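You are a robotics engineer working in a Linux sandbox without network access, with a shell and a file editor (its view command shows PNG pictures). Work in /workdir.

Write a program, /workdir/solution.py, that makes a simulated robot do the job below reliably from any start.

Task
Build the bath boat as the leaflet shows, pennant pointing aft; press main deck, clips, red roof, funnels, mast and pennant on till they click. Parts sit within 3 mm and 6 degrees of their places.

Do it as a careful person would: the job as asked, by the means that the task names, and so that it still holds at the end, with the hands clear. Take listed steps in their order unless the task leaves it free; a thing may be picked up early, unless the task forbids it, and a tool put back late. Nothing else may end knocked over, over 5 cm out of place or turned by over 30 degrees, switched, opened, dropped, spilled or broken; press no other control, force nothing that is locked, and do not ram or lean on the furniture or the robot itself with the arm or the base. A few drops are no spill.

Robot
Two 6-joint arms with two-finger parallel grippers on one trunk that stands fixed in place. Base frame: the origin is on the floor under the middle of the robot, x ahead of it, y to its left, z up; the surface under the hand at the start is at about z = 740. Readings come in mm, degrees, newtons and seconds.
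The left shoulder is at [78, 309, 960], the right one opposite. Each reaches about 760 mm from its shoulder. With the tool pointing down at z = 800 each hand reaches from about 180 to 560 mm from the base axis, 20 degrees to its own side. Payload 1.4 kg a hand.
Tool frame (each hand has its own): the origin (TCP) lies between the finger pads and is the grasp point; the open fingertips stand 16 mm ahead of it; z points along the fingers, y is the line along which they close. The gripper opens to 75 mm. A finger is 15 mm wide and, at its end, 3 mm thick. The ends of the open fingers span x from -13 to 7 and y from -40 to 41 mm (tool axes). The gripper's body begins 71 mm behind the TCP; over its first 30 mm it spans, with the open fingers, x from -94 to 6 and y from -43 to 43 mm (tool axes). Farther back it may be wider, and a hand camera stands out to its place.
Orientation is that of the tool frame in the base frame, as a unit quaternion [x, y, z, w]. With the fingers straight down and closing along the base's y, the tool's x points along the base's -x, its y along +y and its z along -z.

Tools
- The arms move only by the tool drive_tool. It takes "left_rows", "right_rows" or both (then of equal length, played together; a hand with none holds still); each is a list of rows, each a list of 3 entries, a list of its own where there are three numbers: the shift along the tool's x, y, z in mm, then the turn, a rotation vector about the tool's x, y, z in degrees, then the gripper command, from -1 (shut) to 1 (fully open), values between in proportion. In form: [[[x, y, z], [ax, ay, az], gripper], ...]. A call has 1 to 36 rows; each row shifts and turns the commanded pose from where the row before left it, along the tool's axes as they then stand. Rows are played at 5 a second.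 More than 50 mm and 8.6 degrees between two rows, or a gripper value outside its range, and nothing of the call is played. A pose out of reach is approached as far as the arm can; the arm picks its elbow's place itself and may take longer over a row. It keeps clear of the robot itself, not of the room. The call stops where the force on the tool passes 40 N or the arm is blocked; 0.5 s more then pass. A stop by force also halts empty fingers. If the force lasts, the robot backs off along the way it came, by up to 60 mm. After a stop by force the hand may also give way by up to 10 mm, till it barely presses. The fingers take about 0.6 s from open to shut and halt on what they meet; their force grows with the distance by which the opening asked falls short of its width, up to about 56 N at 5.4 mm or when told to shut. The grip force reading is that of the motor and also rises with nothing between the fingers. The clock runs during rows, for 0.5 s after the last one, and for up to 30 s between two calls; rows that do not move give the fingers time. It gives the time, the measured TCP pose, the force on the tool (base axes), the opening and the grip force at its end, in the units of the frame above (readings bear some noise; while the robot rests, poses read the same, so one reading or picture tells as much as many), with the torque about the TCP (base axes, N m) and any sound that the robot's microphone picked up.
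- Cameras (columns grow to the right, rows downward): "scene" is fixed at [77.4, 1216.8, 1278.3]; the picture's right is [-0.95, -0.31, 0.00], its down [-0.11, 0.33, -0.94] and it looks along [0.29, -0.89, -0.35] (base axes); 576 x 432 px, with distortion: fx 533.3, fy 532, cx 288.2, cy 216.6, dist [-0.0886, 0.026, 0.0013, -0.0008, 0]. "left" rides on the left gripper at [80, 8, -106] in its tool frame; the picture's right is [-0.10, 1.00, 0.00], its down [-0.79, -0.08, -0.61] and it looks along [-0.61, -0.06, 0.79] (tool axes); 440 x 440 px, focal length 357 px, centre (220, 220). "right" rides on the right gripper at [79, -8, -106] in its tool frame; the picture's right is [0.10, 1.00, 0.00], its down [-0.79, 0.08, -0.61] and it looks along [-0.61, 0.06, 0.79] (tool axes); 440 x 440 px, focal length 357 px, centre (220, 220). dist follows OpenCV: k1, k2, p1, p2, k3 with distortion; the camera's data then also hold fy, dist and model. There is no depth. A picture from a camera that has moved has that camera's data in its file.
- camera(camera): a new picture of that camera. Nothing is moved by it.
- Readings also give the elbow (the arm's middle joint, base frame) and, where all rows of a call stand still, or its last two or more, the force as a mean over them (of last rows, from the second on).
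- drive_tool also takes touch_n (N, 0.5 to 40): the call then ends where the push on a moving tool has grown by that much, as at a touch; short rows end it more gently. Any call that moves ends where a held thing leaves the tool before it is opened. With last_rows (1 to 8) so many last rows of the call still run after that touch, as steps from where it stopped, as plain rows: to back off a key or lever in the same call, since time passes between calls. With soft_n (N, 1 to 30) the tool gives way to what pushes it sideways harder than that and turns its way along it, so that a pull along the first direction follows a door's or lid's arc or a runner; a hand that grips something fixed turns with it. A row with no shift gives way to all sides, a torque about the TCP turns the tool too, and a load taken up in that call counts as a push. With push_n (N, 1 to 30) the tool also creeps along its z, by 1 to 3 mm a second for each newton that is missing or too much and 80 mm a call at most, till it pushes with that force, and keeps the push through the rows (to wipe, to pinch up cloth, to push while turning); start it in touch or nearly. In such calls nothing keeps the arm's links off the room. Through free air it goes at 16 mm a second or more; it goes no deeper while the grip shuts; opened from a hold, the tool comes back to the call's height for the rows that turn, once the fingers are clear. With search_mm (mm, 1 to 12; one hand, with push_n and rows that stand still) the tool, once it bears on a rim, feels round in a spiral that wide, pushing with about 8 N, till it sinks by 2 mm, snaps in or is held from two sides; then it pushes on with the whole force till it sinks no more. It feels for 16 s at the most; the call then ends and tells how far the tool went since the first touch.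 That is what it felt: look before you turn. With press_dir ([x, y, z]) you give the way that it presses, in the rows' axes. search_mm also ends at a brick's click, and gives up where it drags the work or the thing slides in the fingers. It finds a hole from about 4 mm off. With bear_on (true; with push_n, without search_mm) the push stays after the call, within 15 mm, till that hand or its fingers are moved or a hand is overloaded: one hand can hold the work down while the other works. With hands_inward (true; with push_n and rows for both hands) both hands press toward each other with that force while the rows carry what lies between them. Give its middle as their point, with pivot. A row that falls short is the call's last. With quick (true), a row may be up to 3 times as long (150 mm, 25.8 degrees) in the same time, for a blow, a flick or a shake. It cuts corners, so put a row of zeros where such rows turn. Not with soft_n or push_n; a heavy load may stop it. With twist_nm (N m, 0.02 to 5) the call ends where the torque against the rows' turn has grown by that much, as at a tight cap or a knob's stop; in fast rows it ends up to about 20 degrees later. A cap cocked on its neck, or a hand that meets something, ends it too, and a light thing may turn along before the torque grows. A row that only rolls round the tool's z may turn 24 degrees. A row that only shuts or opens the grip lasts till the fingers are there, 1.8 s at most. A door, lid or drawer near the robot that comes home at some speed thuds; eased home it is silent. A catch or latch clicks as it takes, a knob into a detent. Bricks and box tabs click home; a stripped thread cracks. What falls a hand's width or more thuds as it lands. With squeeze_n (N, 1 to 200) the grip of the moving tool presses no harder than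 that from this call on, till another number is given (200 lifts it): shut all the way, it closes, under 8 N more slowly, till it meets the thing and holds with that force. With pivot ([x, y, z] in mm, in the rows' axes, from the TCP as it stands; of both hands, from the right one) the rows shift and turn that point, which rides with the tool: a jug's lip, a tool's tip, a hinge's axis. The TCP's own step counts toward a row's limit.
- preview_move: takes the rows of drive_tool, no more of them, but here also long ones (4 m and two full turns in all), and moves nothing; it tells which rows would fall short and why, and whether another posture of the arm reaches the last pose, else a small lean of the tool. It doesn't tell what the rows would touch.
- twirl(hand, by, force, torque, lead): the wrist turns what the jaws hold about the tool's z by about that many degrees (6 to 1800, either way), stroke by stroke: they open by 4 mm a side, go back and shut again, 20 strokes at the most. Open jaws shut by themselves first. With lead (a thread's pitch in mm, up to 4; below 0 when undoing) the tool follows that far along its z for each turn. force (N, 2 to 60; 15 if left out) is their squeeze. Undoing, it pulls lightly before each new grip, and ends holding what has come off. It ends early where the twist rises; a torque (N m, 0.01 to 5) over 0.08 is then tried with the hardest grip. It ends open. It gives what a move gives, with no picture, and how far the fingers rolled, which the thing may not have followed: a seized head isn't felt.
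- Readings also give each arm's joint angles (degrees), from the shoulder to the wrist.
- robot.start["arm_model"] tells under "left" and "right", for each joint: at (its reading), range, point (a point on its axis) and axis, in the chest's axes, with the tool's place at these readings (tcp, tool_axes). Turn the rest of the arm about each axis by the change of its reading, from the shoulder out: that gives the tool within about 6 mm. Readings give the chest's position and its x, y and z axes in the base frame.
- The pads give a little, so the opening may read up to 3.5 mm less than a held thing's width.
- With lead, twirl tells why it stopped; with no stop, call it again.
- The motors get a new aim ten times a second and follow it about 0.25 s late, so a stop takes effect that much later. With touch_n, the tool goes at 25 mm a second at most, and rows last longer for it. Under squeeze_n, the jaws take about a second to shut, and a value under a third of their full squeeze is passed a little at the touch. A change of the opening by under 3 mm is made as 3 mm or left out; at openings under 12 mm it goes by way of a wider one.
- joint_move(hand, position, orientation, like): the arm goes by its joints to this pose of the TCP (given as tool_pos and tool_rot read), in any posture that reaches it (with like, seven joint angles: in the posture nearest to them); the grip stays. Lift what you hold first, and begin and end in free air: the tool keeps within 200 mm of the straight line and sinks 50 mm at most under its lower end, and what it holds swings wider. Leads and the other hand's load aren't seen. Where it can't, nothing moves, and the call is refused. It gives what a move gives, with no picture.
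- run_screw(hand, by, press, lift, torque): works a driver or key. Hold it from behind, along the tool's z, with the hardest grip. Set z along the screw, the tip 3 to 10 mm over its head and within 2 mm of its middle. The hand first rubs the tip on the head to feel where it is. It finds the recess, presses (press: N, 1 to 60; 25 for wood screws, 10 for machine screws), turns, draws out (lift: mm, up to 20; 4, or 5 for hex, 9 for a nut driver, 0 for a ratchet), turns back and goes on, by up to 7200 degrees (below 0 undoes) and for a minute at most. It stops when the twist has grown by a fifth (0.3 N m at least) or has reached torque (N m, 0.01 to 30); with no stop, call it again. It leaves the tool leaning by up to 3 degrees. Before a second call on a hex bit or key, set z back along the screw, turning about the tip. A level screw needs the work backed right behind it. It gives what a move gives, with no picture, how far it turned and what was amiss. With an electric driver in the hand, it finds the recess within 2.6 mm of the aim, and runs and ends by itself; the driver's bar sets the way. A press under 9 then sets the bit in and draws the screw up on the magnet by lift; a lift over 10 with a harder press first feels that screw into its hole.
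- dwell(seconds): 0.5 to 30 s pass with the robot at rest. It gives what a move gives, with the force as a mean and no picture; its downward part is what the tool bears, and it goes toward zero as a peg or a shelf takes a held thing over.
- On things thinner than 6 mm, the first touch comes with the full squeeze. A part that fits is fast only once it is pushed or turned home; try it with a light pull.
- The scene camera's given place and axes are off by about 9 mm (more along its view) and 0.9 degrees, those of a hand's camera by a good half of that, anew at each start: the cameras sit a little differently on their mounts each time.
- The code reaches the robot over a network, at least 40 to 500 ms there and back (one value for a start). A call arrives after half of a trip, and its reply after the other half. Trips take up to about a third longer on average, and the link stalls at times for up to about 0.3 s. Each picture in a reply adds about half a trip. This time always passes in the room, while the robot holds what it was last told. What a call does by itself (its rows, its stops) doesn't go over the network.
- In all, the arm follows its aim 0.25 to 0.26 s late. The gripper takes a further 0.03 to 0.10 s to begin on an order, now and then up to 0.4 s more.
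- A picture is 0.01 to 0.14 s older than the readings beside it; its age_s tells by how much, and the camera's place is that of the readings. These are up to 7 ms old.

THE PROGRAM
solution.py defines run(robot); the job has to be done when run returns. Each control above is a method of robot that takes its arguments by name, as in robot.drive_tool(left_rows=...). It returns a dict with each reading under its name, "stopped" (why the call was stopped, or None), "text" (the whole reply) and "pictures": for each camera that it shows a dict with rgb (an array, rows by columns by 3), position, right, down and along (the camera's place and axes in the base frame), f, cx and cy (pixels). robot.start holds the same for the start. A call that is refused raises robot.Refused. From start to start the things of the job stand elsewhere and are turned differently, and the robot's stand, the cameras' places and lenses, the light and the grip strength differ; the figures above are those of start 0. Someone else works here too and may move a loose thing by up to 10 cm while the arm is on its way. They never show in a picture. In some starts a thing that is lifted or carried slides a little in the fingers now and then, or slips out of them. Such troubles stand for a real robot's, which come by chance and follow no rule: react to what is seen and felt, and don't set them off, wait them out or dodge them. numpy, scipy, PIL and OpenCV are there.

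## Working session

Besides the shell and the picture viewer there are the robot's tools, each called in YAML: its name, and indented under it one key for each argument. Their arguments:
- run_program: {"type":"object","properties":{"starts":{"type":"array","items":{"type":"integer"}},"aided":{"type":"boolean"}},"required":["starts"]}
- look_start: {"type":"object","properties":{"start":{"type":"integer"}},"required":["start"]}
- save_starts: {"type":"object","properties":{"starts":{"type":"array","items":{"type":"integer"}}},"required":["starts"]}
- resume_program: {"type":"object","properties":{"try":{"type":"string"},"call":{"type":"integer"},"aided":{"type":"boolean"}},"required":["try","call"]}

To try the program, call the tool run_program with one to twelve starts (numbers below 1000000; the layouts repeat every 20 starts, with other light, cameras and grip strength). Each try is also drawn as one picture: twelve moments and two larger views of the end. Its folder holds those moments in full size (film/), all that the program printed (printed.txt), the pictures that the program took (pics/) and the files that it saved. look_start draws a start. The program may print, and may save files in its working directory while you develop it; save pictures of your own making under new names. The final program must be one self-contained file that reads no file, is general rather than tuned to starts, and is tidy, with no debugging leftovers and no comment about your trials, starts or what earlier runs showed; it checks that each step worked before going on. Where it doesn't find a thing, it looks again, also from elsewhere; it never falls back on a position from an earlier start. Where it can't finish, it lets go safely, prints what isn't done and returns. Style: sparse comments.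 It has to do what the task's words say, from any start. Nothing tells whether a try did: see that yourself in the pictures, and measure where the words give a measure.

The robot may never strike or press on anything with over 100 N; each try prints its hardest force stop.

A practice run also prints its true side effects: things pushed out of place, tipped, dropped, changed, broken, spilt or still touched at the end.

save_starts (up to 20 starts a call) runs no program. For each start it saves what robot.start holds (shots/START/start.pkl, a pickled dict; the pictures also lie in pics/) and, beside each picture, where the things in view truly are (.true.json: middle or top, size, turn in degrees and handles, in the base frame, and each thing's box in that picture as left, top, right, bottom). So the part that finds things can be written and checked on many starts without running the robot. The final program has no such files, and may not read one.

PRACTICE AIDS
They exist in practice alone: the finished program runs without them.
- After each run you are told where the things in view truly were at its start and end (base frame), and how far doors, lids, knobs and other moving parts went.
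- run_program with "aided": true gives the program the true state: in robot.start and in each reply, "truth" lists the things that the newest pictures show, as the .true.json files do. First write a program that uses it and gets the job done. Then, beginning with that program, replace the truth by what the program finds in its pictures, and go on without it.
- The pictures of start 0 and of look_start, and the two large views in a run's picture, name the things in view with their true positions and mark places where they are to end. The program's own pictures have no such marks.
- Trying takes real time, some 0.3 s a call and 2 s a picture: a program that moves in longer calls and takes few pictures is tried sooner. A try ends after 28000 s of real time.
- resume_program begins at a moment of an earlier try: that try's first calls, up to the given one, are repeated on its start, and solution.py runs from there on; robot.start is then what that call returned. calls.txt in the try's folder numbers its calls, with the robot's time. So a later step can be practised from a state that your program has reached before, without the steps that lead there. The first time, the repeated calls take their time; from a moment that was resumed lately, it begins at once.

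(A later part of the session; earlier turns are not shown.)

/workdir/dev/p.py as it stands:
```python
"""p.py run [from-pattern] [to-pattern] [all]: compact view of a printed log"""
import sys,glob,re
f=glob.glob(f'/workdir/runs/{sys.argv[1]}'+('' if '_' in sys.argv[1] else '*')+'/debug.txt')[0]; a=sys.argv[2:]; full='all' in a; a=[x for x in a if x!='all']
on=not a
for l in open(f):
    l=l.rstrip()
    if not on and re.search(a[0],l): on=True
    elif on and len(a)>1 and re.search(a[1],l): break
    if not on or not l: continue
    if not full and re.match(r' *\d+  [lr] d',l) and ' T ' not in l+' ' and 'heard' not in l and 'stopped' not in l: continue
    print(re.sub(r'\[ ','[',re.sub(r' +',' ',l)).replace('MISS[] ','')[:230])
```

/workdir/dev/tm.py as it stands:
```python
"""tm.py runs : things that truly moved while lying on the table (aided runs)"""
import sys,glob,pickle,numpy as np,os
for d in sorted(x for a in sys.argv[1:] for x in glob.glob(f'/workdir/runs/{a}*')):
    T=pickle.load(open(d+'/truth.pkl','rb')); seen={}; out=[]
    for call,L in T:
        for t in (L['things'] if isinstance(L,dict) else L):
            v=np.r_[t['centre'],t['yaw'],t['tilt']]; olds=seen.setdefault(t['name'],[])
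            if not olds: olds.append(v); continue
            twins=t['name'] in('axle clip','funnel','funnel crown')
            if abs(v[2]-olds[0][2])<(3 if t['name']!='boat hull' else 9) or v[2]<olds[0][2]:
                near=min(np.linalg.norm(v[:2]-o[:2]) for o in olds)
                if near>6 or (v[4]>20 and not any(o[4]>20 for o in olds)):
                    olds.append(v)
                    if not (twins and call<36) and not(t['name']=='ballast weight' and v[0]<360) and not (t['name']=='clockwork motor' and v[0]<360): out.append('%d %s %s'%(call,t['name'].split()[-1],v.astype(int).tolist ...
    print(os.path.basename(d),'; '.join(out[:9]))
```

run_program:
  starts: [8,11,12,13,14,15,16,17]
  aided: true

```text
start 8: the program ran to its end; ended at 1018 s after 788 calls; force stops 0; side effects: none; picture: runs/027_start8/film.png
truly, at the start (base frame, mm): boat hull middle [532.0, 67.0, 762.0], turned -85.0 degrees; ballast weight middle [423.0, 450.0, 755.0], turned -90.0 degrees; clockwork motor middle [423.0, 365.0, 757.0], turned -90.0 degrees; paddle wheel middle [450.0, 272.0, 775.0], turned -90.0 degrees; saloon cabin middle [500.0, 450.0, 760.0], turned -90.0 degrees; sun deck middle [645.0, -170.0, 757.0], turned -90.0 degrees; wheelhouse middle [645.0, -265.0, 758.0], turned -90.0 degrees; life ring middle [570.0, -340.0, 749.0], turned -90.0 degrees; funnel crown middle [495.0, -150.0, 752.0], turned -90.0 degrees; funnel crown middle [495.0, -210.0, 752.0], turned -90.0 degrees; blue sailor middle [423.0, -330.0, 767.0], turned -90.0 degrees; green sailor middle [423.0, -160.0, 767.0], turned -90.0 degrees; orange sailor middle [423.0, -245.0, 767.0], turned -90.0 degrees; boat deck middle [627.0, 363.0, 755.0],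 turned -90.0 degrees; axle clip middle [530.0, 385.0, 756.0], turned -90.0 degrees; axle clip middle [530.0, 325.0, 756.0], turned -90.0 degrees
truly, at the end (base frame, mm): boat hull middle [361.0, 49.0, 762.0], turned -89.0 degrees; paddle wheel middle [361.0, 176.0, 770.0], turned -89.0 degrees; saloon cabin middle [362.0, 59.0, 794.0], turned -89.0 degrees; sun deck middle [362.0, 59.0, 816.0], turned -89.0 degrees; wheelhouse middle [362.0, 39.0, 829.0], turned -90.0 degrees; life ring middle [362.0, 81.0, 820.0], turned -89.0 degrees; funnel crown middle [334.0, -6.0, 842.0], turned -90.0 degrees; funnel crown middle [390.0, -5.0, 842.0], turned -90.0 degrees; blue sailor middle [332.0, 125.0, 801.0], turned -90.0 degrees; green sailor middle [389.0, 125.0, 801.0], turned -89.0 degrees; orange sailor middle [363.0, -37.0, 801.0], turned -90.0 degrees; boat deck middle [362.0, 28.0, 785.0], turned -89.0 degrees; axle clip middle [320.0, 176.0, 784.0], turned -90.0 degrees; axle clip middle [400.0, 177.0, 784.0], turned -88.0 degrees; wheelhouse roof middle [362.0, 39.0, 843.0], turned -90.0 degrees; funnel middle [390.0, -5.0, 812.0], turned -90.0 degrees
56 slip motor [-0.1  0.   0.   0.1  4.   0.1]
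184 moved ['clip 5[-122.5 -120.2    0.3]']
197 moved ['clip 5[-1.1 12.2  0.4]']
197 Trouble: there is no way to grip the clip
200 moved ['clip 5[-10.1  -9.9  13.6]']
200 Trouble: the clip is not where it was
203 Trouble: there is no way to grip the clip
438 slip green sailor [-2.7 -0.   0.7  0.  -1.3 -0. ]
499 slip blue sailor [-3.9 -0.   1.1 -0.  -1.2 -0. ]
574 Trouble: the mast does not sit right
788 The boat is built.
named 21 calls 788 looks 213 real 1424 cpu 196

start 11: the program ran to its end; ended at 1186 s after 802 calls; force stops 0; side effects: none; picture: runs/027_start11/film.png
truly, at the start (base frame, mm): boat hull middle [512.0, 54.0, 762.0], turned -98.0 degrees; ballast weight middle [407.0, 446.0, 755.0], turned -90.0 degrees; clockwork motor middle [407.0, 361.0, 757.0], turned -90.0 degrees; paddle wheel middle [435.0, 269.0, 775.0], turned -90.0 degrees; saloon cabin middle [484.0, 447.0, 760.0], turned -90.0 degrees; sun deck middle [632.0, -173.0, 757.0], turned -90.0 degrees; wheelhouse middle [632.0, -268.0, 758.0], turned -90.0 degrees; life ring middle [558.0, -343.0, 749.0], turned -90.0 degrees; funnel crown middle [482.0, -154.0, 752.0], turned -90.0 degrees; funnel crown middle [482.0, -214.0, 752.0], turned -90.0 degrees; blue sailor middle [410.0, -334.0, 767.0], turned -90.0 degrees; green sailor middle [410.0, -164.0, 767.0], turned -90.0 degrees; orange sailor middle [410.0, -249.0, 767.0], turned -90.0 degrees; boat deck middle [612.0, 361.0, 755.0], turned -90.0 degrees; axle clip middle [514.0, 382.0, 756.0], turned -90.0 degrees; axle clip middle [515.0, 322.0, 756.0], turned -90.0 degrees
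truly, at the end (base frame, mm): boat hull middle [369.0, 50.0, 762.0], turned -90.0 degrees; paddle wheel middle [369.0, 177.0, 770.0], turned -89.0 degrees; saloon cabin middle [369.0, 60.0, 794.0], turned -90.0 degrees; sun deck middle [370.0, 61.0, 816.0], turned -90.0 degrees; wheelhouse middle [371.0, 41.0, 829.0], turned -90.0 degrees; life ring middle [370.0, 83.0, 820.0], turned -90.0 degrees; funnel crown middle [341.0, -5.0, 842.0], turned -90.0 degrees; funnel crown middle [397.0, -5.0, 842.0], turned -89.0 degrees; blue sailor middle [341.0, 126.0, 801.0], turned -91.0 degrees; green sailor middle [396.0, 126.0, 801.0], turned -90.0 degrees; orange sailor middle [369.0, -36.0, 801.0], turned -90.0 degrees; boat deck middle [369.0, 29.0, 785.0], turned -90.0 degrees; axle clip middle [408.0, 178.0, 784.0], turned -89.0 degrees; axle clip middle [328.0, 177.0, 784.0], turned -90.0 degrees; wheelhouse roof middle [371.0, 41.0, 843.0], turned -90.0 degrees; funnel middle [341.0, -5.0, 812.0], turned -91.0 degrees
57 slip motor [ 0.7 -0.   4.2  0.2 -0.2 -0.3]
106 stop stopped in row 6 (left hand): the held thing left the tool; the comman
106 Trouble: the deck slipped out of the fingers
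109 moved ['deck 3[ 1.8 57.3 -0.1]']
477 slip green sailor [-2.3 -0.1  1.2  0.3 -1.5 -0.1]
768 Trouble: the fingers missed the crown
802 The boat is built.
named 21 calls 802 looks 209 real 1606 cpu 234

start 12: the program ran to its end; ended at 323 s after 211 calls; force stops 0; side effects: none; picture: runs/027_start12/film.png
truly, at the start (base frame, mm): boat hull middle [555.0, 63.0, 762.0], turned -97.0 degrees; ballast weight middle [415.0, 449.0, 755.0], turned -89.0 degrees; clockwork motor middle [416.0, 364.0, 757.0], turned -89.0 degrees; paddle wheel middle [445.0, 272.0, 775.0], turned -89.0 degrees; saloon cabin middle [492.0, 450.0, 760.0], turned -89.0 degrees; sun deck middle [647.0, -167.0, 757.0], turned -89.0 degrees; wheelhouse middle [648.0, -262.0, 758.0], turned -89.0 degrees; life ring middle [575.0, -339.0, 749.0], turned -89.0 degrees; funnel crown middle [497.0, -150.0, 752.0], turned -89.0 degrees; funnel crown middle [498.0, -210.0, 752.0], turned -89.0 degrees; green sailor middle [425.0, -161.0, 767.0], turned -89.0 degrees; orange sailor middle [426.0, -246.0, 767.0], turned -89.0 degrees; boat deck middle [620.0, 366.0, 755.0], turned -89.0 degrees; axle clip middle [523.0, 386.0, 756.0], turned -89.0 degrees; axle clip middle [524.0, 326.0, 756.0], turned -89.0 degrees; wheelhouse roof middle [650.0, -337.0, 751.0], turned -89.0 degrees
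truly, at the end (base frame, mm): boat hull middle [361.0, 47.0, 762.0], turned -89.0 degrees; paddle wheel middle [357.0, 175.0, 770.0], turned -88.0 degrees; saloon cabin middle [492.0, 450.0, 760.0], turned -89.0 degrees; sun deck middle [647.0, -167.0, 757.0], turned -89.0 degrees; wheelhouse middle [648.0, -262.0, 758.0], turned -89.0 degrees; life ring middle [575.0, -339.0, 749.0], turned -89.0 degrees; funnel crown middle [497.0, -150.0, 752.0], turned -89.0 degrees; blue sailor middle [427.0, -331.0, 767.0], turned -89.0 degrees; green sailor middle [425.0, -161.0, 767.0], turned -89.0 degrees; orange sailor middle [426.0, -246.0, 767.0], turned -89.0 degrees; boat deck middle [361.0, 26.0, 785.0], turned -89.0 degrees; axle clip middle [523.0, 386.0, 756.0], turned -89.0 degrees; axle clip middle [396.0, 175.0, 784.0], turned -88.0 degrees; wheelhouse roof middle [650.0, -337.0, 751.0], turned -89.0 degrees; funnel middle [572.0, -149.0, 778.0], turned -89.0 degrees; funnel middle [573.0, -209.0, 778.0], turned -89.0 degrees
57 moved ['clip 5[-6.7  6.   0.1]']
122 moved ['funnel 16[ 7.  -4.7  0.2]']
124 moved ['clip 6[ -6.5 -67.    0.2]']
131 moved ['clip 5[-2.8 42.2  0.1]']
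152 moved ['clip 6[ 6.8  7.3  0. ]', 'clip 5[ 8.5 11.4 -0. ]']
152 Trouble: the clip is not where it was
161 slip clip [-2.1 -0.   0.6  0.4 -2.4  0.6]
172 moved ['clip 5[-117.3 -120.1    0.1]']
197 Trouble: there is no way to press on the port clip
202 moved ['clip 5[ 74.7   2.5   0. ]']
202 Trouble: there is no way to grip the clip
204 Trouble: there is no way to grip the clip
206 Trouble: there is no way to grip the clip
208 Trouble: there is no way to grip the clip
210 Trouble: there is no way to grip the clip
211 Not fitted: port clip, starboard clip, cabin, sun deck, life ring, wheelhouse, roof, orange sailor, green sailor, blue sailor, mast, por
named 5 calls 211 looks 69 real 456 cpu 96

start 13: the program ran to its end; ended at 909 s after 682 calls; force stops 0; side effects: none; picture: runs/027_start13/film.png
truly, at the start (base frame, mm): boat hull middle [531.0, 55.0, 762.0], turned -90.0 degrees; ballast weight middle [416.0, 449.0, 755.0], turned -89.0 degrees; clockwork motor middle [418.0, 364.0, 757.0], turned -89.0 degrees; paddle wheel middle [448.0, 272.0, 775.0], turned -89.0 degrees; saloon cabin middle [493.0, 451.0, 760.0], turned -89.0 degrees; sun deck middle [654.0, -165.0, 757.0], turned -89.0 degrees; wheelhouse middle [656.0, -260.0, 758.0], turned -89.0 degrees; life ring middle [583.0, -337.0, 749.0], turned -89.0 degrees; funnel crown middle [503.0, -149.0, 752.0], turned -89.0 degrees; funnel crown middle [505.0, -209.0, 752.0], turned -89.0 degrees; blue sailor middle [436.0, -331.0, 767.0], turned -88.0 degrees; green sailor middle [432.0, -161.0, 767.0], turned -89.0 degrees; orange sailor middle [434.0, -246.0, 767.0], turned -88.0 degrees; boat deck middle [622.0, 367.0, 755.0], turned -89.0 degrees; axle clip middle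 [525.0, 386.0, 756.0], turned -89.0 degrees; axle clip middle [526.0, 326.0, 756.0], turned -89.0 degrees
truly, at the end (base frame, mm): boat hull middle [362.0, 49.0, 762.0], turned -90.0 degrees; paddle wheel middle [361.0, 176.0, 770.0], turned -90.0 degrees; saloon cabin middle [362.0, 59.0, 794.0], turned -90.0 degrees; sun deck middle [362.0, 59.0, 816.0], turned -90.0 degrees; wheelhouse middle [363.0, 38.0, 829.0], turned -90.0 degrees; life ring middle [362.0, 81.0, 820.0], turned -59.0 degrees; funnel crown middle [334.0, -6.0, 842.0], turned -117.0 degrees; funnel crown middle [389.0, -6.0, 842.0], turned -88.0 degrees; blue sailor middle [334.0, 125.0, 801.0], turned -89.0 degrees; green sailor middle [389.0, 125.0, 801.0], turned -90.0 degrees; orange sailor middle [362.0, -38.0, 801.0], turned -88.0 degrees; boat deck middle [362.0, 28.0, 785.0], turned -90.0 degrees; axle clip middle [401.0, 177.0, 784.0], turned -89.0 degrees; axle clip middle [321.0, 176.0, 784.0], turned -90.0 degrees; wheelhouse roof middle [363.0, 38.0, 843.0], turned -90.0 degrees; funnel middle [334.0, -6.0, 812.0], turned -88.0 degrees
430 slip green sailor [-2.7 -0.   1.4  0.2 -1.3 -0.1]
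639 Trouble: the crown is not where it was
682 The boat is built.
named 21 calls 682 looks 189 real 1217 cpu 163

start 14: the program ran to its end; ended at 904 s after 665 calls; force stops 0; side effects: none; picture: runs/027_start14/film.png
truly, at the start (base frame, mm): boat hull middle [517.0, 65.0, 762.0], turned -89.0 degrees; ballast weight middle [423.0, 450.0, 755.0], turned -90.0 degrees; clockwork motor middle [423.0, 365.0, 757.0], turned -90.0 degrees; paddle wheel middle [450.0, 272.0, 775.0], turned -90.0 degrees; saloon cabin middle [500.0, 450.0, 760.0], turned -90.0 degrees; sun deck middle [645.0, -170.0, 757.0], turned -90.0 degrees; wheelhouse middle [645.0, -265.0, 758.0], turned -90.0 degrees; life ring middle [570.0, -340.0, 749.0], turned -90.0 degrees; funnel crown middle [495.0, -150.0, 752.0], turned -90.0 degrees; funnel crown middle [495.0, -210.0, 752.0], turned -90.0 degrees; blue sailor middle [423.0, -330.0, 767.0], turned -90.0 degrees; green sailor middle [423.0, -160.0, 767.0], turned -90.0 degrees; orange sailor middle [423.0, -245.0, 767.0], turned -90.0 degrees; boat deck middle [627.0, 363.0, 755.0], turned -90.0 degrees; axle clip middle [530.0, 385.0, 756.0], turned -90.0 degrees; axle clip middle [530.0, 325.0, 756.0], turned -90.0 degrees
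truly, at the end (base frame, mm): boat hull middle [363.0, 41.0, 762.0], turned -89.0 degrees; paddle wheel middle [360.0, 168.0, 770.0], turned -89.0 degrees; saloon cabin middle [363.0, 51.0, 794.0], turned -88.0 degrees; sun deck middle [364.0, 51.0, 816.0], turned -88.0 degrees; wheelhouse middle [365.0, 30.0, 829.0], turned -87.0 degrees; life ring middle [364.0, 73.0, 820.0], turned -88.0 degrees; funnel crown middle [337.0, -14.0, 842.0], turned -89.0 degrees; funnel crown middle [393.0, -13.0, 842.0], turned -88.0 degrees; blue sailor middle [333.0, 116.0, 801.0], turned -89.0 degrees; green sailor middle [389.0, 117.0, 801.0], turned -88.0 degrees; orange sailor middle [366.0, -46.0, 801.0], turned -89.0 degrees; boat deck middle [364.0, 20.0, 785.0], turned -89.0 degrees; axle clip middle [400.0, 169.0, 784.0], turned -87.0 degrees; axle clip middle [320.0, 167.0, 784.0], turned -89.0 degrees; wheelhouse roof middle [365.0, 30.0, 843.0], turned -87.0 degrees; funnel middle [337.0, -15.0, 812.0], turned -89.0 degrees
98 moved ['deck 3[-28.    9.2   0.1]']
98 Trouble: the deck is not where it was
407 slip green sailor [-3.4 -0.1  2.2 -0.1 -1.8  0. ]
665 The boat is built.
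named 21 calls 665 looks 192 real 1238 cpu 185

start 15: the program ran to its end; ended at 290 s after 218 calls; force stops 0; side effects: none; picture: runs/027_start15/film.png
truly, at the start (base frame, mm): boat hull middle [526.0, 52.0, 762.0], turned -93.0 degrees; ballast weight middle [422.0, 447.0, 755.0], turned -90.0 degrees; clockwork motor middle [422.0, 362.0, 757.0], turned -90.0 degrees; paddle wheel middle [449.0, 269.0, 775.0], turned -90.0 degrees; saloon cabin middle [499.0, 447.0, 760.0], turned -90.0 degrees; sun deck middle [644.0, -173.0, 757.0], turned -90.0 degrees; wheelhouse middle [645.0, -268.0, 758.0], turned -90.0 degrees; life ring middle [570.0, -343.0, 749.0], turned -90.0 degrees; funnel crown middle [494.0, -153.0, 752.0], turned -90.0 degrees; funnel crown middle [494.0, -213.0, 752.0], turned -90.0 degrees; blue sailor middle [422.0, -334.0, 767.0], turned -90.0 degrees; green sailor middle [422.0, -164.0, 767.0], turned -90.0 degrees; orange sailor middle [422.0, -249.0, 767.0], turned -90.0 degrees; boat deck middle [626.0, 360.0, 755.0], turned -90.0 degrees; axle clip middle [529.0, 382.0, 756.0], turned -90.0 degrees; axle clip middle [529.0, 322.0, 756.0], turned -90.0 degrees
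truly, at the end (base frame, mm): boat hull middle [364.0, 43.0, 762.0], turned -90.0 degrees; paddle wheel middle [362.0, 171.0, 770.0], turned -90.0 degrees; saloon cabin middle [499.0, 446.0, 760.0], turned -90.0 degrees; sun deck middle [644.0, -173.0, 757.0], turned -90.0 degrees; wheelhouse middle [645.0, -268.0, 758.0], turned -90.0 degrees; life ring middle [570.0, -343.0, 749.0], turned -90.0 degrees; funnel crown middle [494.0, -153.0, 752.0], turned -90.0 degrees; blue sailor middle [422.0, -334.0, 767.0], turned -90.0 degrees; green sailor middle [422.0, -164.0, 767.0], turned -90.0 degrees; orange sailor middle [422.0, -249.0, 767.0], turned -90.0 degrees; boat deck middle [364.0, 22.0, 785.0], turned -90.0 degrees; axle clip middle [401.0, 171.0, 784.0], turned -90.0 degrees; axle clip middle [529.0, 321.0, 756.0], turned -90.0 degrees; wheelhouse roof middle [645.0, -343.0, 751.0], turned -90.0 degrees; funnel middle [570.0, -153.0, 778.0], turned -90.0 degrees; funnel middle [570.0, -213.0, 778.0], turned -90.0 degrees
204 Trouble: the port clip does not sit right
207 Trouble: there is no way to grip the clip
209 moved ['clip 5[-39.8 -57.7   0.1]']
209 Trouble: there is no way to grip the clip
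211 Trouble: there is no way to grip the clip
213 Trouble: there is no way to grip the clip
215 Trouble: there is no way to grip the clip
217 Trouble: there is no way to grip the clip
218 Not fitted: port clip, starboard clip, cabin, sun deck, life ring, wheelhouse, roof, orange sailor, green sailor, blue sailor, mast, por
named 5 calls 218 looks 69 real 377 cpu 60

start 16: the program ran to its end; ended at 348 s after 238 calls; force stops 0; side effects: none; picture: runs/027_start16/film.png
truly, at the start (base frame, mm): boat hull middle [518.0, 57.0, 762.0], turned -90.0 degrees; ballast weight middle [405.0, 449.0, 755.0], turned -89.0 degrees; clockwork motor middle [406.0, 364.0, 757.0], turned -89.0 degrees; paddle wheel middle [434.0, 272.0, 775.0], turned -89.0 degrees; saloon cabin middle [482.0, 450.0, 760.0], turned -89.0 degrees; sun deck middle [634.0, -169.0, 757.0], turned -89.0 degrees; wheelhouse middle [635.0, -264.0, 758.0], turned -89.0 degrees; life ring middle [561.0, -339.0, 749.0], turned -89.0 degrees; funnel crown middle [484.0, -150.0, 752.0], turned -89.0 degrees; funnel crown middle [484.0, -210.0, 752.0], turned -89.0 degrees; blue sailor middle [413.0, -331.0, 767.0], turned -89.0 degrees; green sailor middle [412.0, -161.0, 767.0], turned -89.0 degrees; orange sailor middle [412.0, -246.0, 767.0], turned -89.0 degrees; boat deck middle [610.0, 365.0, 755.0], turned -89.0 degrees; axle clip middle [513.0, 385.0, 756.0], turned -89.0 degrees; axle clip middle [513.0, 325.0, 756.0], turned -89.0 degrees
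truly, at the end (base frame, mm): boat hull middle [359.0, 52.0, 762.0], turned -90.0 degrees; paddle wheel middle [357.0, 179.0, 770.0], turned -89.0 degrees; saloon cabin middle [482.0, 450.0, 760.0], turned -89.0 degrees; sun deck middle [634.0, -169.0, 757.0], turned -89.0 degrees; wheelhouse middle [635.0, -264.0, 758.0], turned -89.0 degrees; life ring middle [561.0, -339.0, 749.0], turned -89.0 degrees; funnel crown middle [484.0, -150.0, 752.0], turned -89.0 degrees; funnel crown middle [484.0, -210.0, 752.0], turned -89.0 degrees; blue sailor middle [413.0, -331.0, 767.0], turned -89.0 degrees; green sailor middle [412.0, -161.0, 767.0], turned -89.0 degrees; orange sailor middle [412.0, -246.0, 767.0], turned -89.0 degrees; boat deck middle [360.0, 31.0, 785.0], turned -90.0 degrees; axle clip middle [396.0, 180.0, 784.0], turned -89.0 degrees; axle clip middle [513.0, 325.0, 756.0], turned -89.0 degrees; wheelhouse roof middle [636.0, -339.0, 751.0], turned -89.0 degrees; funnel middle [559.0, -149.0, 778.0], turned -89.0 degrees
224 Trouble: the port clip does not sit right
227 Trouble: there is no way to grip the clip
229 Trouble: there is no way to grip the clip
231 Trouble: there is no way to grip the clip
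233 Trouble: there is no way to grip the clip
235 Trouble: there is no way to grip the clip
237 Trouble: there is no way to grip the clip
238 Not fitted: port clip, starboard clip, cabin, sun deck, life ring, wheelhouse, roof, orange sailor, green sailor, blue sailor, mast, por
named 5 calls 238 looks 74 real 422 cpu 59

start 17: the program ran to its end; ended at 948 s after 674 calls; force stops 0; side effects: none; picture: runs/027_start17/film.png
truly, at the start (base frame, mm): boat hull middle [561.0, 54.0, 762.0], turned -83.0 degrees; ballast weight middle [423.0, 450.0, 755.0], turned -90.0 degrees; clockwork motor middle [423.0, 365.0, 757.0], turned -90.0 degrees; paddle wheel middle [450.0, 272.0, 775.0], turned -90.0 degrees; saloon cabin middle [500.0, 450.0, 760.0], turned -90.0 degrees; sun deck middle [645.0, -170.0, 757.0], turned -90.0 degrees; wheelhouse middle [645.0, -265.0, 758.0], turned -90.0 degrees; life ring middle [570.0, -340.0, 749.0], turned -90.0 degrees; funnel crown middle [495.0, -150.0, 752.0], turned -90.0 degrees; funnel crown middle [495.0, -210.0, 752.0], turned -90.0 degrees; blue sailor middle [423.0, -330.0, 767.0], turned -90.0 degrees; green sailor middle [423.0, -160.0, 767.0], turned -90.0 degrees; orange sailor middle [423.0, -245.0, 767.0], turned -90.0 degrees; boat deck middle [627.0, 363.0, 755.0], turned -90.0 degrees; axle clip middle [530.0, 385.0, 756.0], turned -90.0 degrees; axle clip middle [530.0, 325.0, 756.0], turned -90.0 degrees
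truly, at the end (base frame, mm): boat hull middle [356.0, 53.0, 762.0], turned -90.0 degrees; paddle wheel middle [355.0, 181.0, 770.0], turned -89.0 degrees; saloon cabin middle [357.0, 63.0, 794.0], turned -90.0 degrees; sun deck middle [358.0, 63.0, 816.0], turned -90.0 degrees; wheelhouse middle [358.0, 43.0, 829.0], turned -90.0 degrees; life ring middle [357.0, 84.0, 820.0], turned -90.0 degrees; funnel crown middle [329.0, -2.0, 842.0], turned -90.0 degrees; funnel crown middle [384.0, -1.0, 842.0], turned -90.0 degrees; blue sailor middle [328.0, 129.0, 801.0], turned -90.0 degrees; green sailor middle [384.0, 130.0, 801.0], turned -90.0 degrees; orange sailor middle [357.0, -34.0, 801.0], turned -90.0 degrees; boat deck middle [357.0, 32.0, 785.0], turned -90.0 degrees; axle clip middle [316.0, 180.0, 784.0], turned -89.0 degrees; axle clip middle [396.0, 181.0, 784.0], turned -89.0 degrees; wheelhouse roof middle [358.0, 43.0, 843.0], turned -90.0 degrees; funnel middle [385.0, -1.0, 812.0], turned -90.0 degrees
436 slip green sailor [-1.2  0.   0.7  0.  -3.8 -0. ]
440 slip green sailor [ 0.  -0.   1.4  0.1  3.2 -0. ]
674 The boat is built.
named 21 calls 674 looks 188 real 1309 cpu 186
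```

```bash
cd /workdir; export OMP_NUM_THREADS=1 OPENBLAS_NUM_THREADS=1; python3 dev/tm.py 027 | sed 's/4[0-9] hull[^;]*;//; s/[0-9]* \(wheel\|motor\|weight\) \[3[^;]*;\?//g'; python3 dev/p.py 027_start15 "===== port clip" "no way" all | cut -c1-150 | sed -n '20,66p'
```

```text
027_start11    109 deck [594, 349, 755, -92, 0]; 
027_start12  
027_start13   638 crown [470, -191, 752, -103, 0]; 639 crown [444, -224, 752, -118, 0]
027_start14    97 deck [598, 373, 755, -92, 0]; 
027_start15    
027_start16  
027_start17  125 hull [356, 52, 762, -90, 0]; 
027_start8   
 174 LOOK#58 l clip:91 hull:73 deck:63 wheel:87 rel [-1.2 1.8 15.5 0.4 0. -0.1] 0.5s
 175 l d[0.3 -0.4 -4.1] e[-0.2 0.2 -0.7] F[-3 0 2] o25.1 rel [-0.8 2.1 11.4 0.3 0. 0.2]
 176 l d[0.3 -0.6 -0.5] e[0. -0. 0.] F[-1 0 0] o25.1 rel [-0.3 2.4 10.9 0.3 0.1 0.2]
 177 l d[1. 0.6 -8.2] e[1. 0.3 0.3] F[-1 0 1] o25.1 T rel [-0.8 3.5 2.8 0.4 0. 0.4]
 178 l d[-1.6 -0.7 -0.2] e[0.9 -0.2 -0.7] F[3 0 -1] o25.1 rel [-0. 1.9 2.5 0.3 -0.2 0.3]
 179 l d[-0.3 -0.3 0.7] e[1. -0.3 0. ] F[3 -1 0] o25.1 rel [0.2 1.7 3.2 0.5 -0.2 0.3]
 180 l d[-0.3 -0.1 -0.2] e[0.9 -0.2 -0.4] F[3 -1 -1] o25.1 rel [0.3 1.5 3. 0.8 -0.2 0.3]
 181 l d[-0.4 -0.4 0.8] e[0.7 -0.6 0.5] F[4 -1 0] o25.1 rel [0.7 1.2 3.8 1. -0.2 0.3]
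 182 l d[-1.5 0.5 0.7] e[-0.8 -0.1 1.1] F[-4 2 0] o25.1 rel [0. -0.8 4.6 0. 0.1 0.1]
 183 l d[-0.3 1. -4.4] e[-0.3 1. 3.2] F[-2 1 8] o25.1 T rel [-1.1 -1.2 0.2 -0.4 0.2 0.2]
 184 LOOK#59 l clip:95 hull:70 deck:66 wheel:73 rel [-0.4 -2.2 0.6 -0.3 -0.1 0.3] 0.6s
 185 l d[-0.2 0.6 -0.6] e[2.1 -1.8 4.6] F[2 -1 12] o25.1 T rel [-1.1 -2.3 0.1 -0.1 0. 0.3]
 186 l d[-0.4 0.1 -0.8] e[3. -2.8 5.5] F[0 -1 16] o25.1 T rel [-1.3 -2.6 -0.8 0. 0.2 0.3]
 187 l d[0.4 0.5 -0.2] e[4.6 -3.4 7.1] F[-1 0 19] o25.1 T rel [-1.9 -2.2 -1. -0.1 0.3 0.3]
 188 l d[-0.7 0.5 -0.6] e[5.1 -4. 8.2] F[1 -2 23] o25.1 T rel [-2.5 -2.9 -1.6 0. 0.4 0.4]
 189 l d[-0.5 0.1 -0.5] e[5.9 -5. 9.4] F[0 0 23] o25.1 T rel [-2.6 -3.4 -2.1 -0.2 0.4 0.3]
 190 l d[-1.6 1. -1.2] e[5.5 -5.2 9.9] F[0 0 26] o25.1 T rel [-3.7 -5.1 -3.3 -0.4 0.6 0.5]
 191 l d[-0.9 -0.7 -1.2] e[5.9 -7.1 10.4] F[0 0 27] o25.1 T rel [-3.1 -6. -4.5 -0.7 0.8 0.2]
 192 l d[-0.4 0.5 -1.3] e[6.8 -7.7 10.8] F[2 -1 28] o25.1 T rel [-3.7 -6.3 -5.8 -0.4 0.9 0.4]
 193 l d[4.3 -3.3 5.7] e[-0.6 -0.2 3.2] F[-2 1 9] o25.1 T rel [-0.1 -2. -0.1 -0.3 0.4 0.1]
 194 l d[-0.7 1.6 -0.5] e F[1 1 9] o38.9 T
 195 l d[-1.7 1.1 42.9] e[-1.8 1. -2.1] F[-2 1 -1] o39.0
 196 l d[3.4 -2.9 -6.4] e[0.5 -0.4 0.9] F[-2 0 2] o75.0
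 197 LOOK#60 l hull:74 deck:66 wheel:75 clip:86 own[-0.3 -2.9 -0.2 -5.4 -0.6 -0.2] 0.5s
 198 r d[1.6 -0.1 43. ] e[1.7 -0.2 -2. ] F[-1 -1 -1] o0.0
 199 r d[-63.8 -333.4 93.3] e[0.3 -0.8 0.5] F[4 -1 1] o74.8
 200 l d[-8.3 7.3 27.9] e[-0.3 0.4 -0.8] F[-1 1 -1] o75.0
 201 LOOK#61 l hull:71 deck:68 wheel:67 clip:84 own[-0.3 -3.8 0.5 -7.2 -0.5 -0.1] 0.6s
 202 l d[-90. 196.7 71. ] e[1.4 2.4 3. ] F[-4 -1 -2] o75.0
 203 r d[82. 529.9 -64.5] e[-2.2 -0.5 -0.1] F[-4 -7 0] o74.8
 204 LOOK#62 r hull:92 deck:80 wheel:64 cabin:90 clip:67 clip:55 own[-0.5 -4.7 1.7 -7.8 -0.3 0.2] 0.8s
!!!!! 204 Trouble: the port clip does not sit right
===== port clip call 204 t 267.2
 grasp NONE clip 6 [395.8 173.6 776.2]
 205 r d[-83.1 -528.9 71. ] e[-2.7 0.6 4.4] F[4 -1 0] o74.8
 206 l d[86.8 -194.3 -60.4] e[-0.9 -2.6 -0.6] F[-3 1 0] o75.0
 207 LOOK#63 l hull:78 deck:70 wheel:67 clip:80 sun:88 funne:91 own[-0.5 -4.9 1.7 -8.6 -0. 0.3] 0.6s
```

```bash
cd /workdir; export OMP_NUM_THREADS=1 OPENBLAS_NUM_THREADS=1; python3 dev/p.py 027_start16 "===== port clip" "no way" | cut -c1-150 | sed -n '10,60p'
```

```text
 184 LOOK#61 l clip:92 hull:83 deck:77 wheel:83 clip:67 0.4s
 186 LOOK#62 l clip:92 hull:74 deck:80 wheel:90 clip:76 rel [0.4 0.5 30. 0.1 0.2 -0. ] 0.4s
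 188 LOOK#63 l clip:92 hull:74 deck:77 wheel:90 rel [1.1 2. 12.3 -0.1 -0.2 -0.2] 0.4s
 192 l d[0.5 -0.2 -6.9] e[0.4 -0.4 0.1] F[0 0 1] o24.9 T rel [0.1 3.1 2.7 0. -0.1 -0.1]
 198 l d[-0.5 -0.1 -3.8] e[-0.5 -0.1 3.2] F[2 1 9] o24.9 T rel [0.3 -1.6 0.2 0. 0.2 -0.2]
 199 LOOK#64 l clip:96 hull:62 deck:73 wheel:66 rel [-0.1 -1.6 -0.2 0.1 0.1 0.2] 0.6s
 200 l d[-0.5 0. 0.3] e[-0.2 0.1 4.4] F[2 0 12] o24.9 T rel [-0.2 -2.2 0.1 0.1 0.2 0.3]
 201 l d[-0.2 0.2 -0.6] e[-0.2 0.2 5.5] F[2 0 16] o24.9 T rel [-0.4 -2.4 -0.5 0.1 0.2 0.3]
 202 l d[-0.1 -0. -0.4] e[-0.2 0.2 6.8] F[1 1 19] o24.9 T rel [-0.4 -2.5 -0.9 0.1 0.2 0.3]
 203 l d[0.1 0.3 -0.1] e[0.1 0.4 8.3] F[1 1 22] o24.9 T rel [-0.7 -2.4 -1. 0.1 0.2 0.3]
 204 l d[-0.2 0.2 -0.4] e[0.1 0.6 9.5] F[0 0 25] o24.9 T rel [-0.8 -2.5 -1.5 0.3 0. 0.2]
 205 l d[-1.5 0.1 -1.3] e[-1.3 0.7 10.2] F[-1 2 27] o24.9 T rel [-1.1 -4.4 -2.7 -0.6 0.3 0.1]
 206 l d[-0.3 0.6 -0.7] e[-1.4 1.2 11.2] F[-1 1 27] o24.9 T rel [-1.7 -4.7 -3.4 -0.7 0.4 0.2]
 207 l d[-1. 0.2 -1.6] e[-2.2 1.4 11.3] F[0 0 29] o24.9 T rel [-1.9 -5.7 -5.1 -0.8 0.4 0.2]
 208 l d[-0.4 0.1 -1. ] e[-2.4 1.4 12. ] F[0 0 30] o24.9 T rel [-2.1 -6.2 -6.1 -0.9 0.5 0.2]
 209 l d[-0. -0.1 -0.3] e[-2.2 1.2 13.3] F[-2 2 31] o24.9 T rel [-2. -6.2 -6.4 -0.9 0.5 0.2]
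 210 l d[-0.2 0.1 -0.5] e[-2.2 1.3 14.5] F[0 1 35] o24.9 T rel [-2.1 -6.4 -6.9 -0.8 0.5 0.2]
 211 l d[4.7 -1.6 7. ] e[0.4 0.2 3.8] F[0 1 11] o24.9 T rel [-0.2 -1.3 0.1 -0.2 0.2 0.2]
 212 l d[-0.4 2.3 -0.9] e F[0 2 8] o38.9 T
 216 LOOK#65 l hull:79 deck:79 wheel:73 clip:88 clip:68 own[-0.1 -3.8 -0. -7.6 0.1 0.5] 0.4s
 221 LOOK#66 l hull:80 deck:78 wheel:76 clip:90 own[-0.3 -4.3 0.1 -8.9 1.1 1. ] 0.4s
 224 LOOK#67 r hull:90 deck:75 wheel:59 cabin:87 clip:70 clip:54 own[-0.4 -4.9 0.6 -6.4 0. 1.2] 0.6s
!!!!! 224 Trouble: the port clip does not sit right
===== port clip call 224 t 321.7
 grasp NONE clip 5 [394.9 178.8 775.6]
 227 LOOK#68 l hull:84 deck:74 wheel:69 clip:87 sun:91 funne:88 wheel:71 own[-0.3 -3.9 0.5 -4.6 1.1 0.9] 0.7s
```

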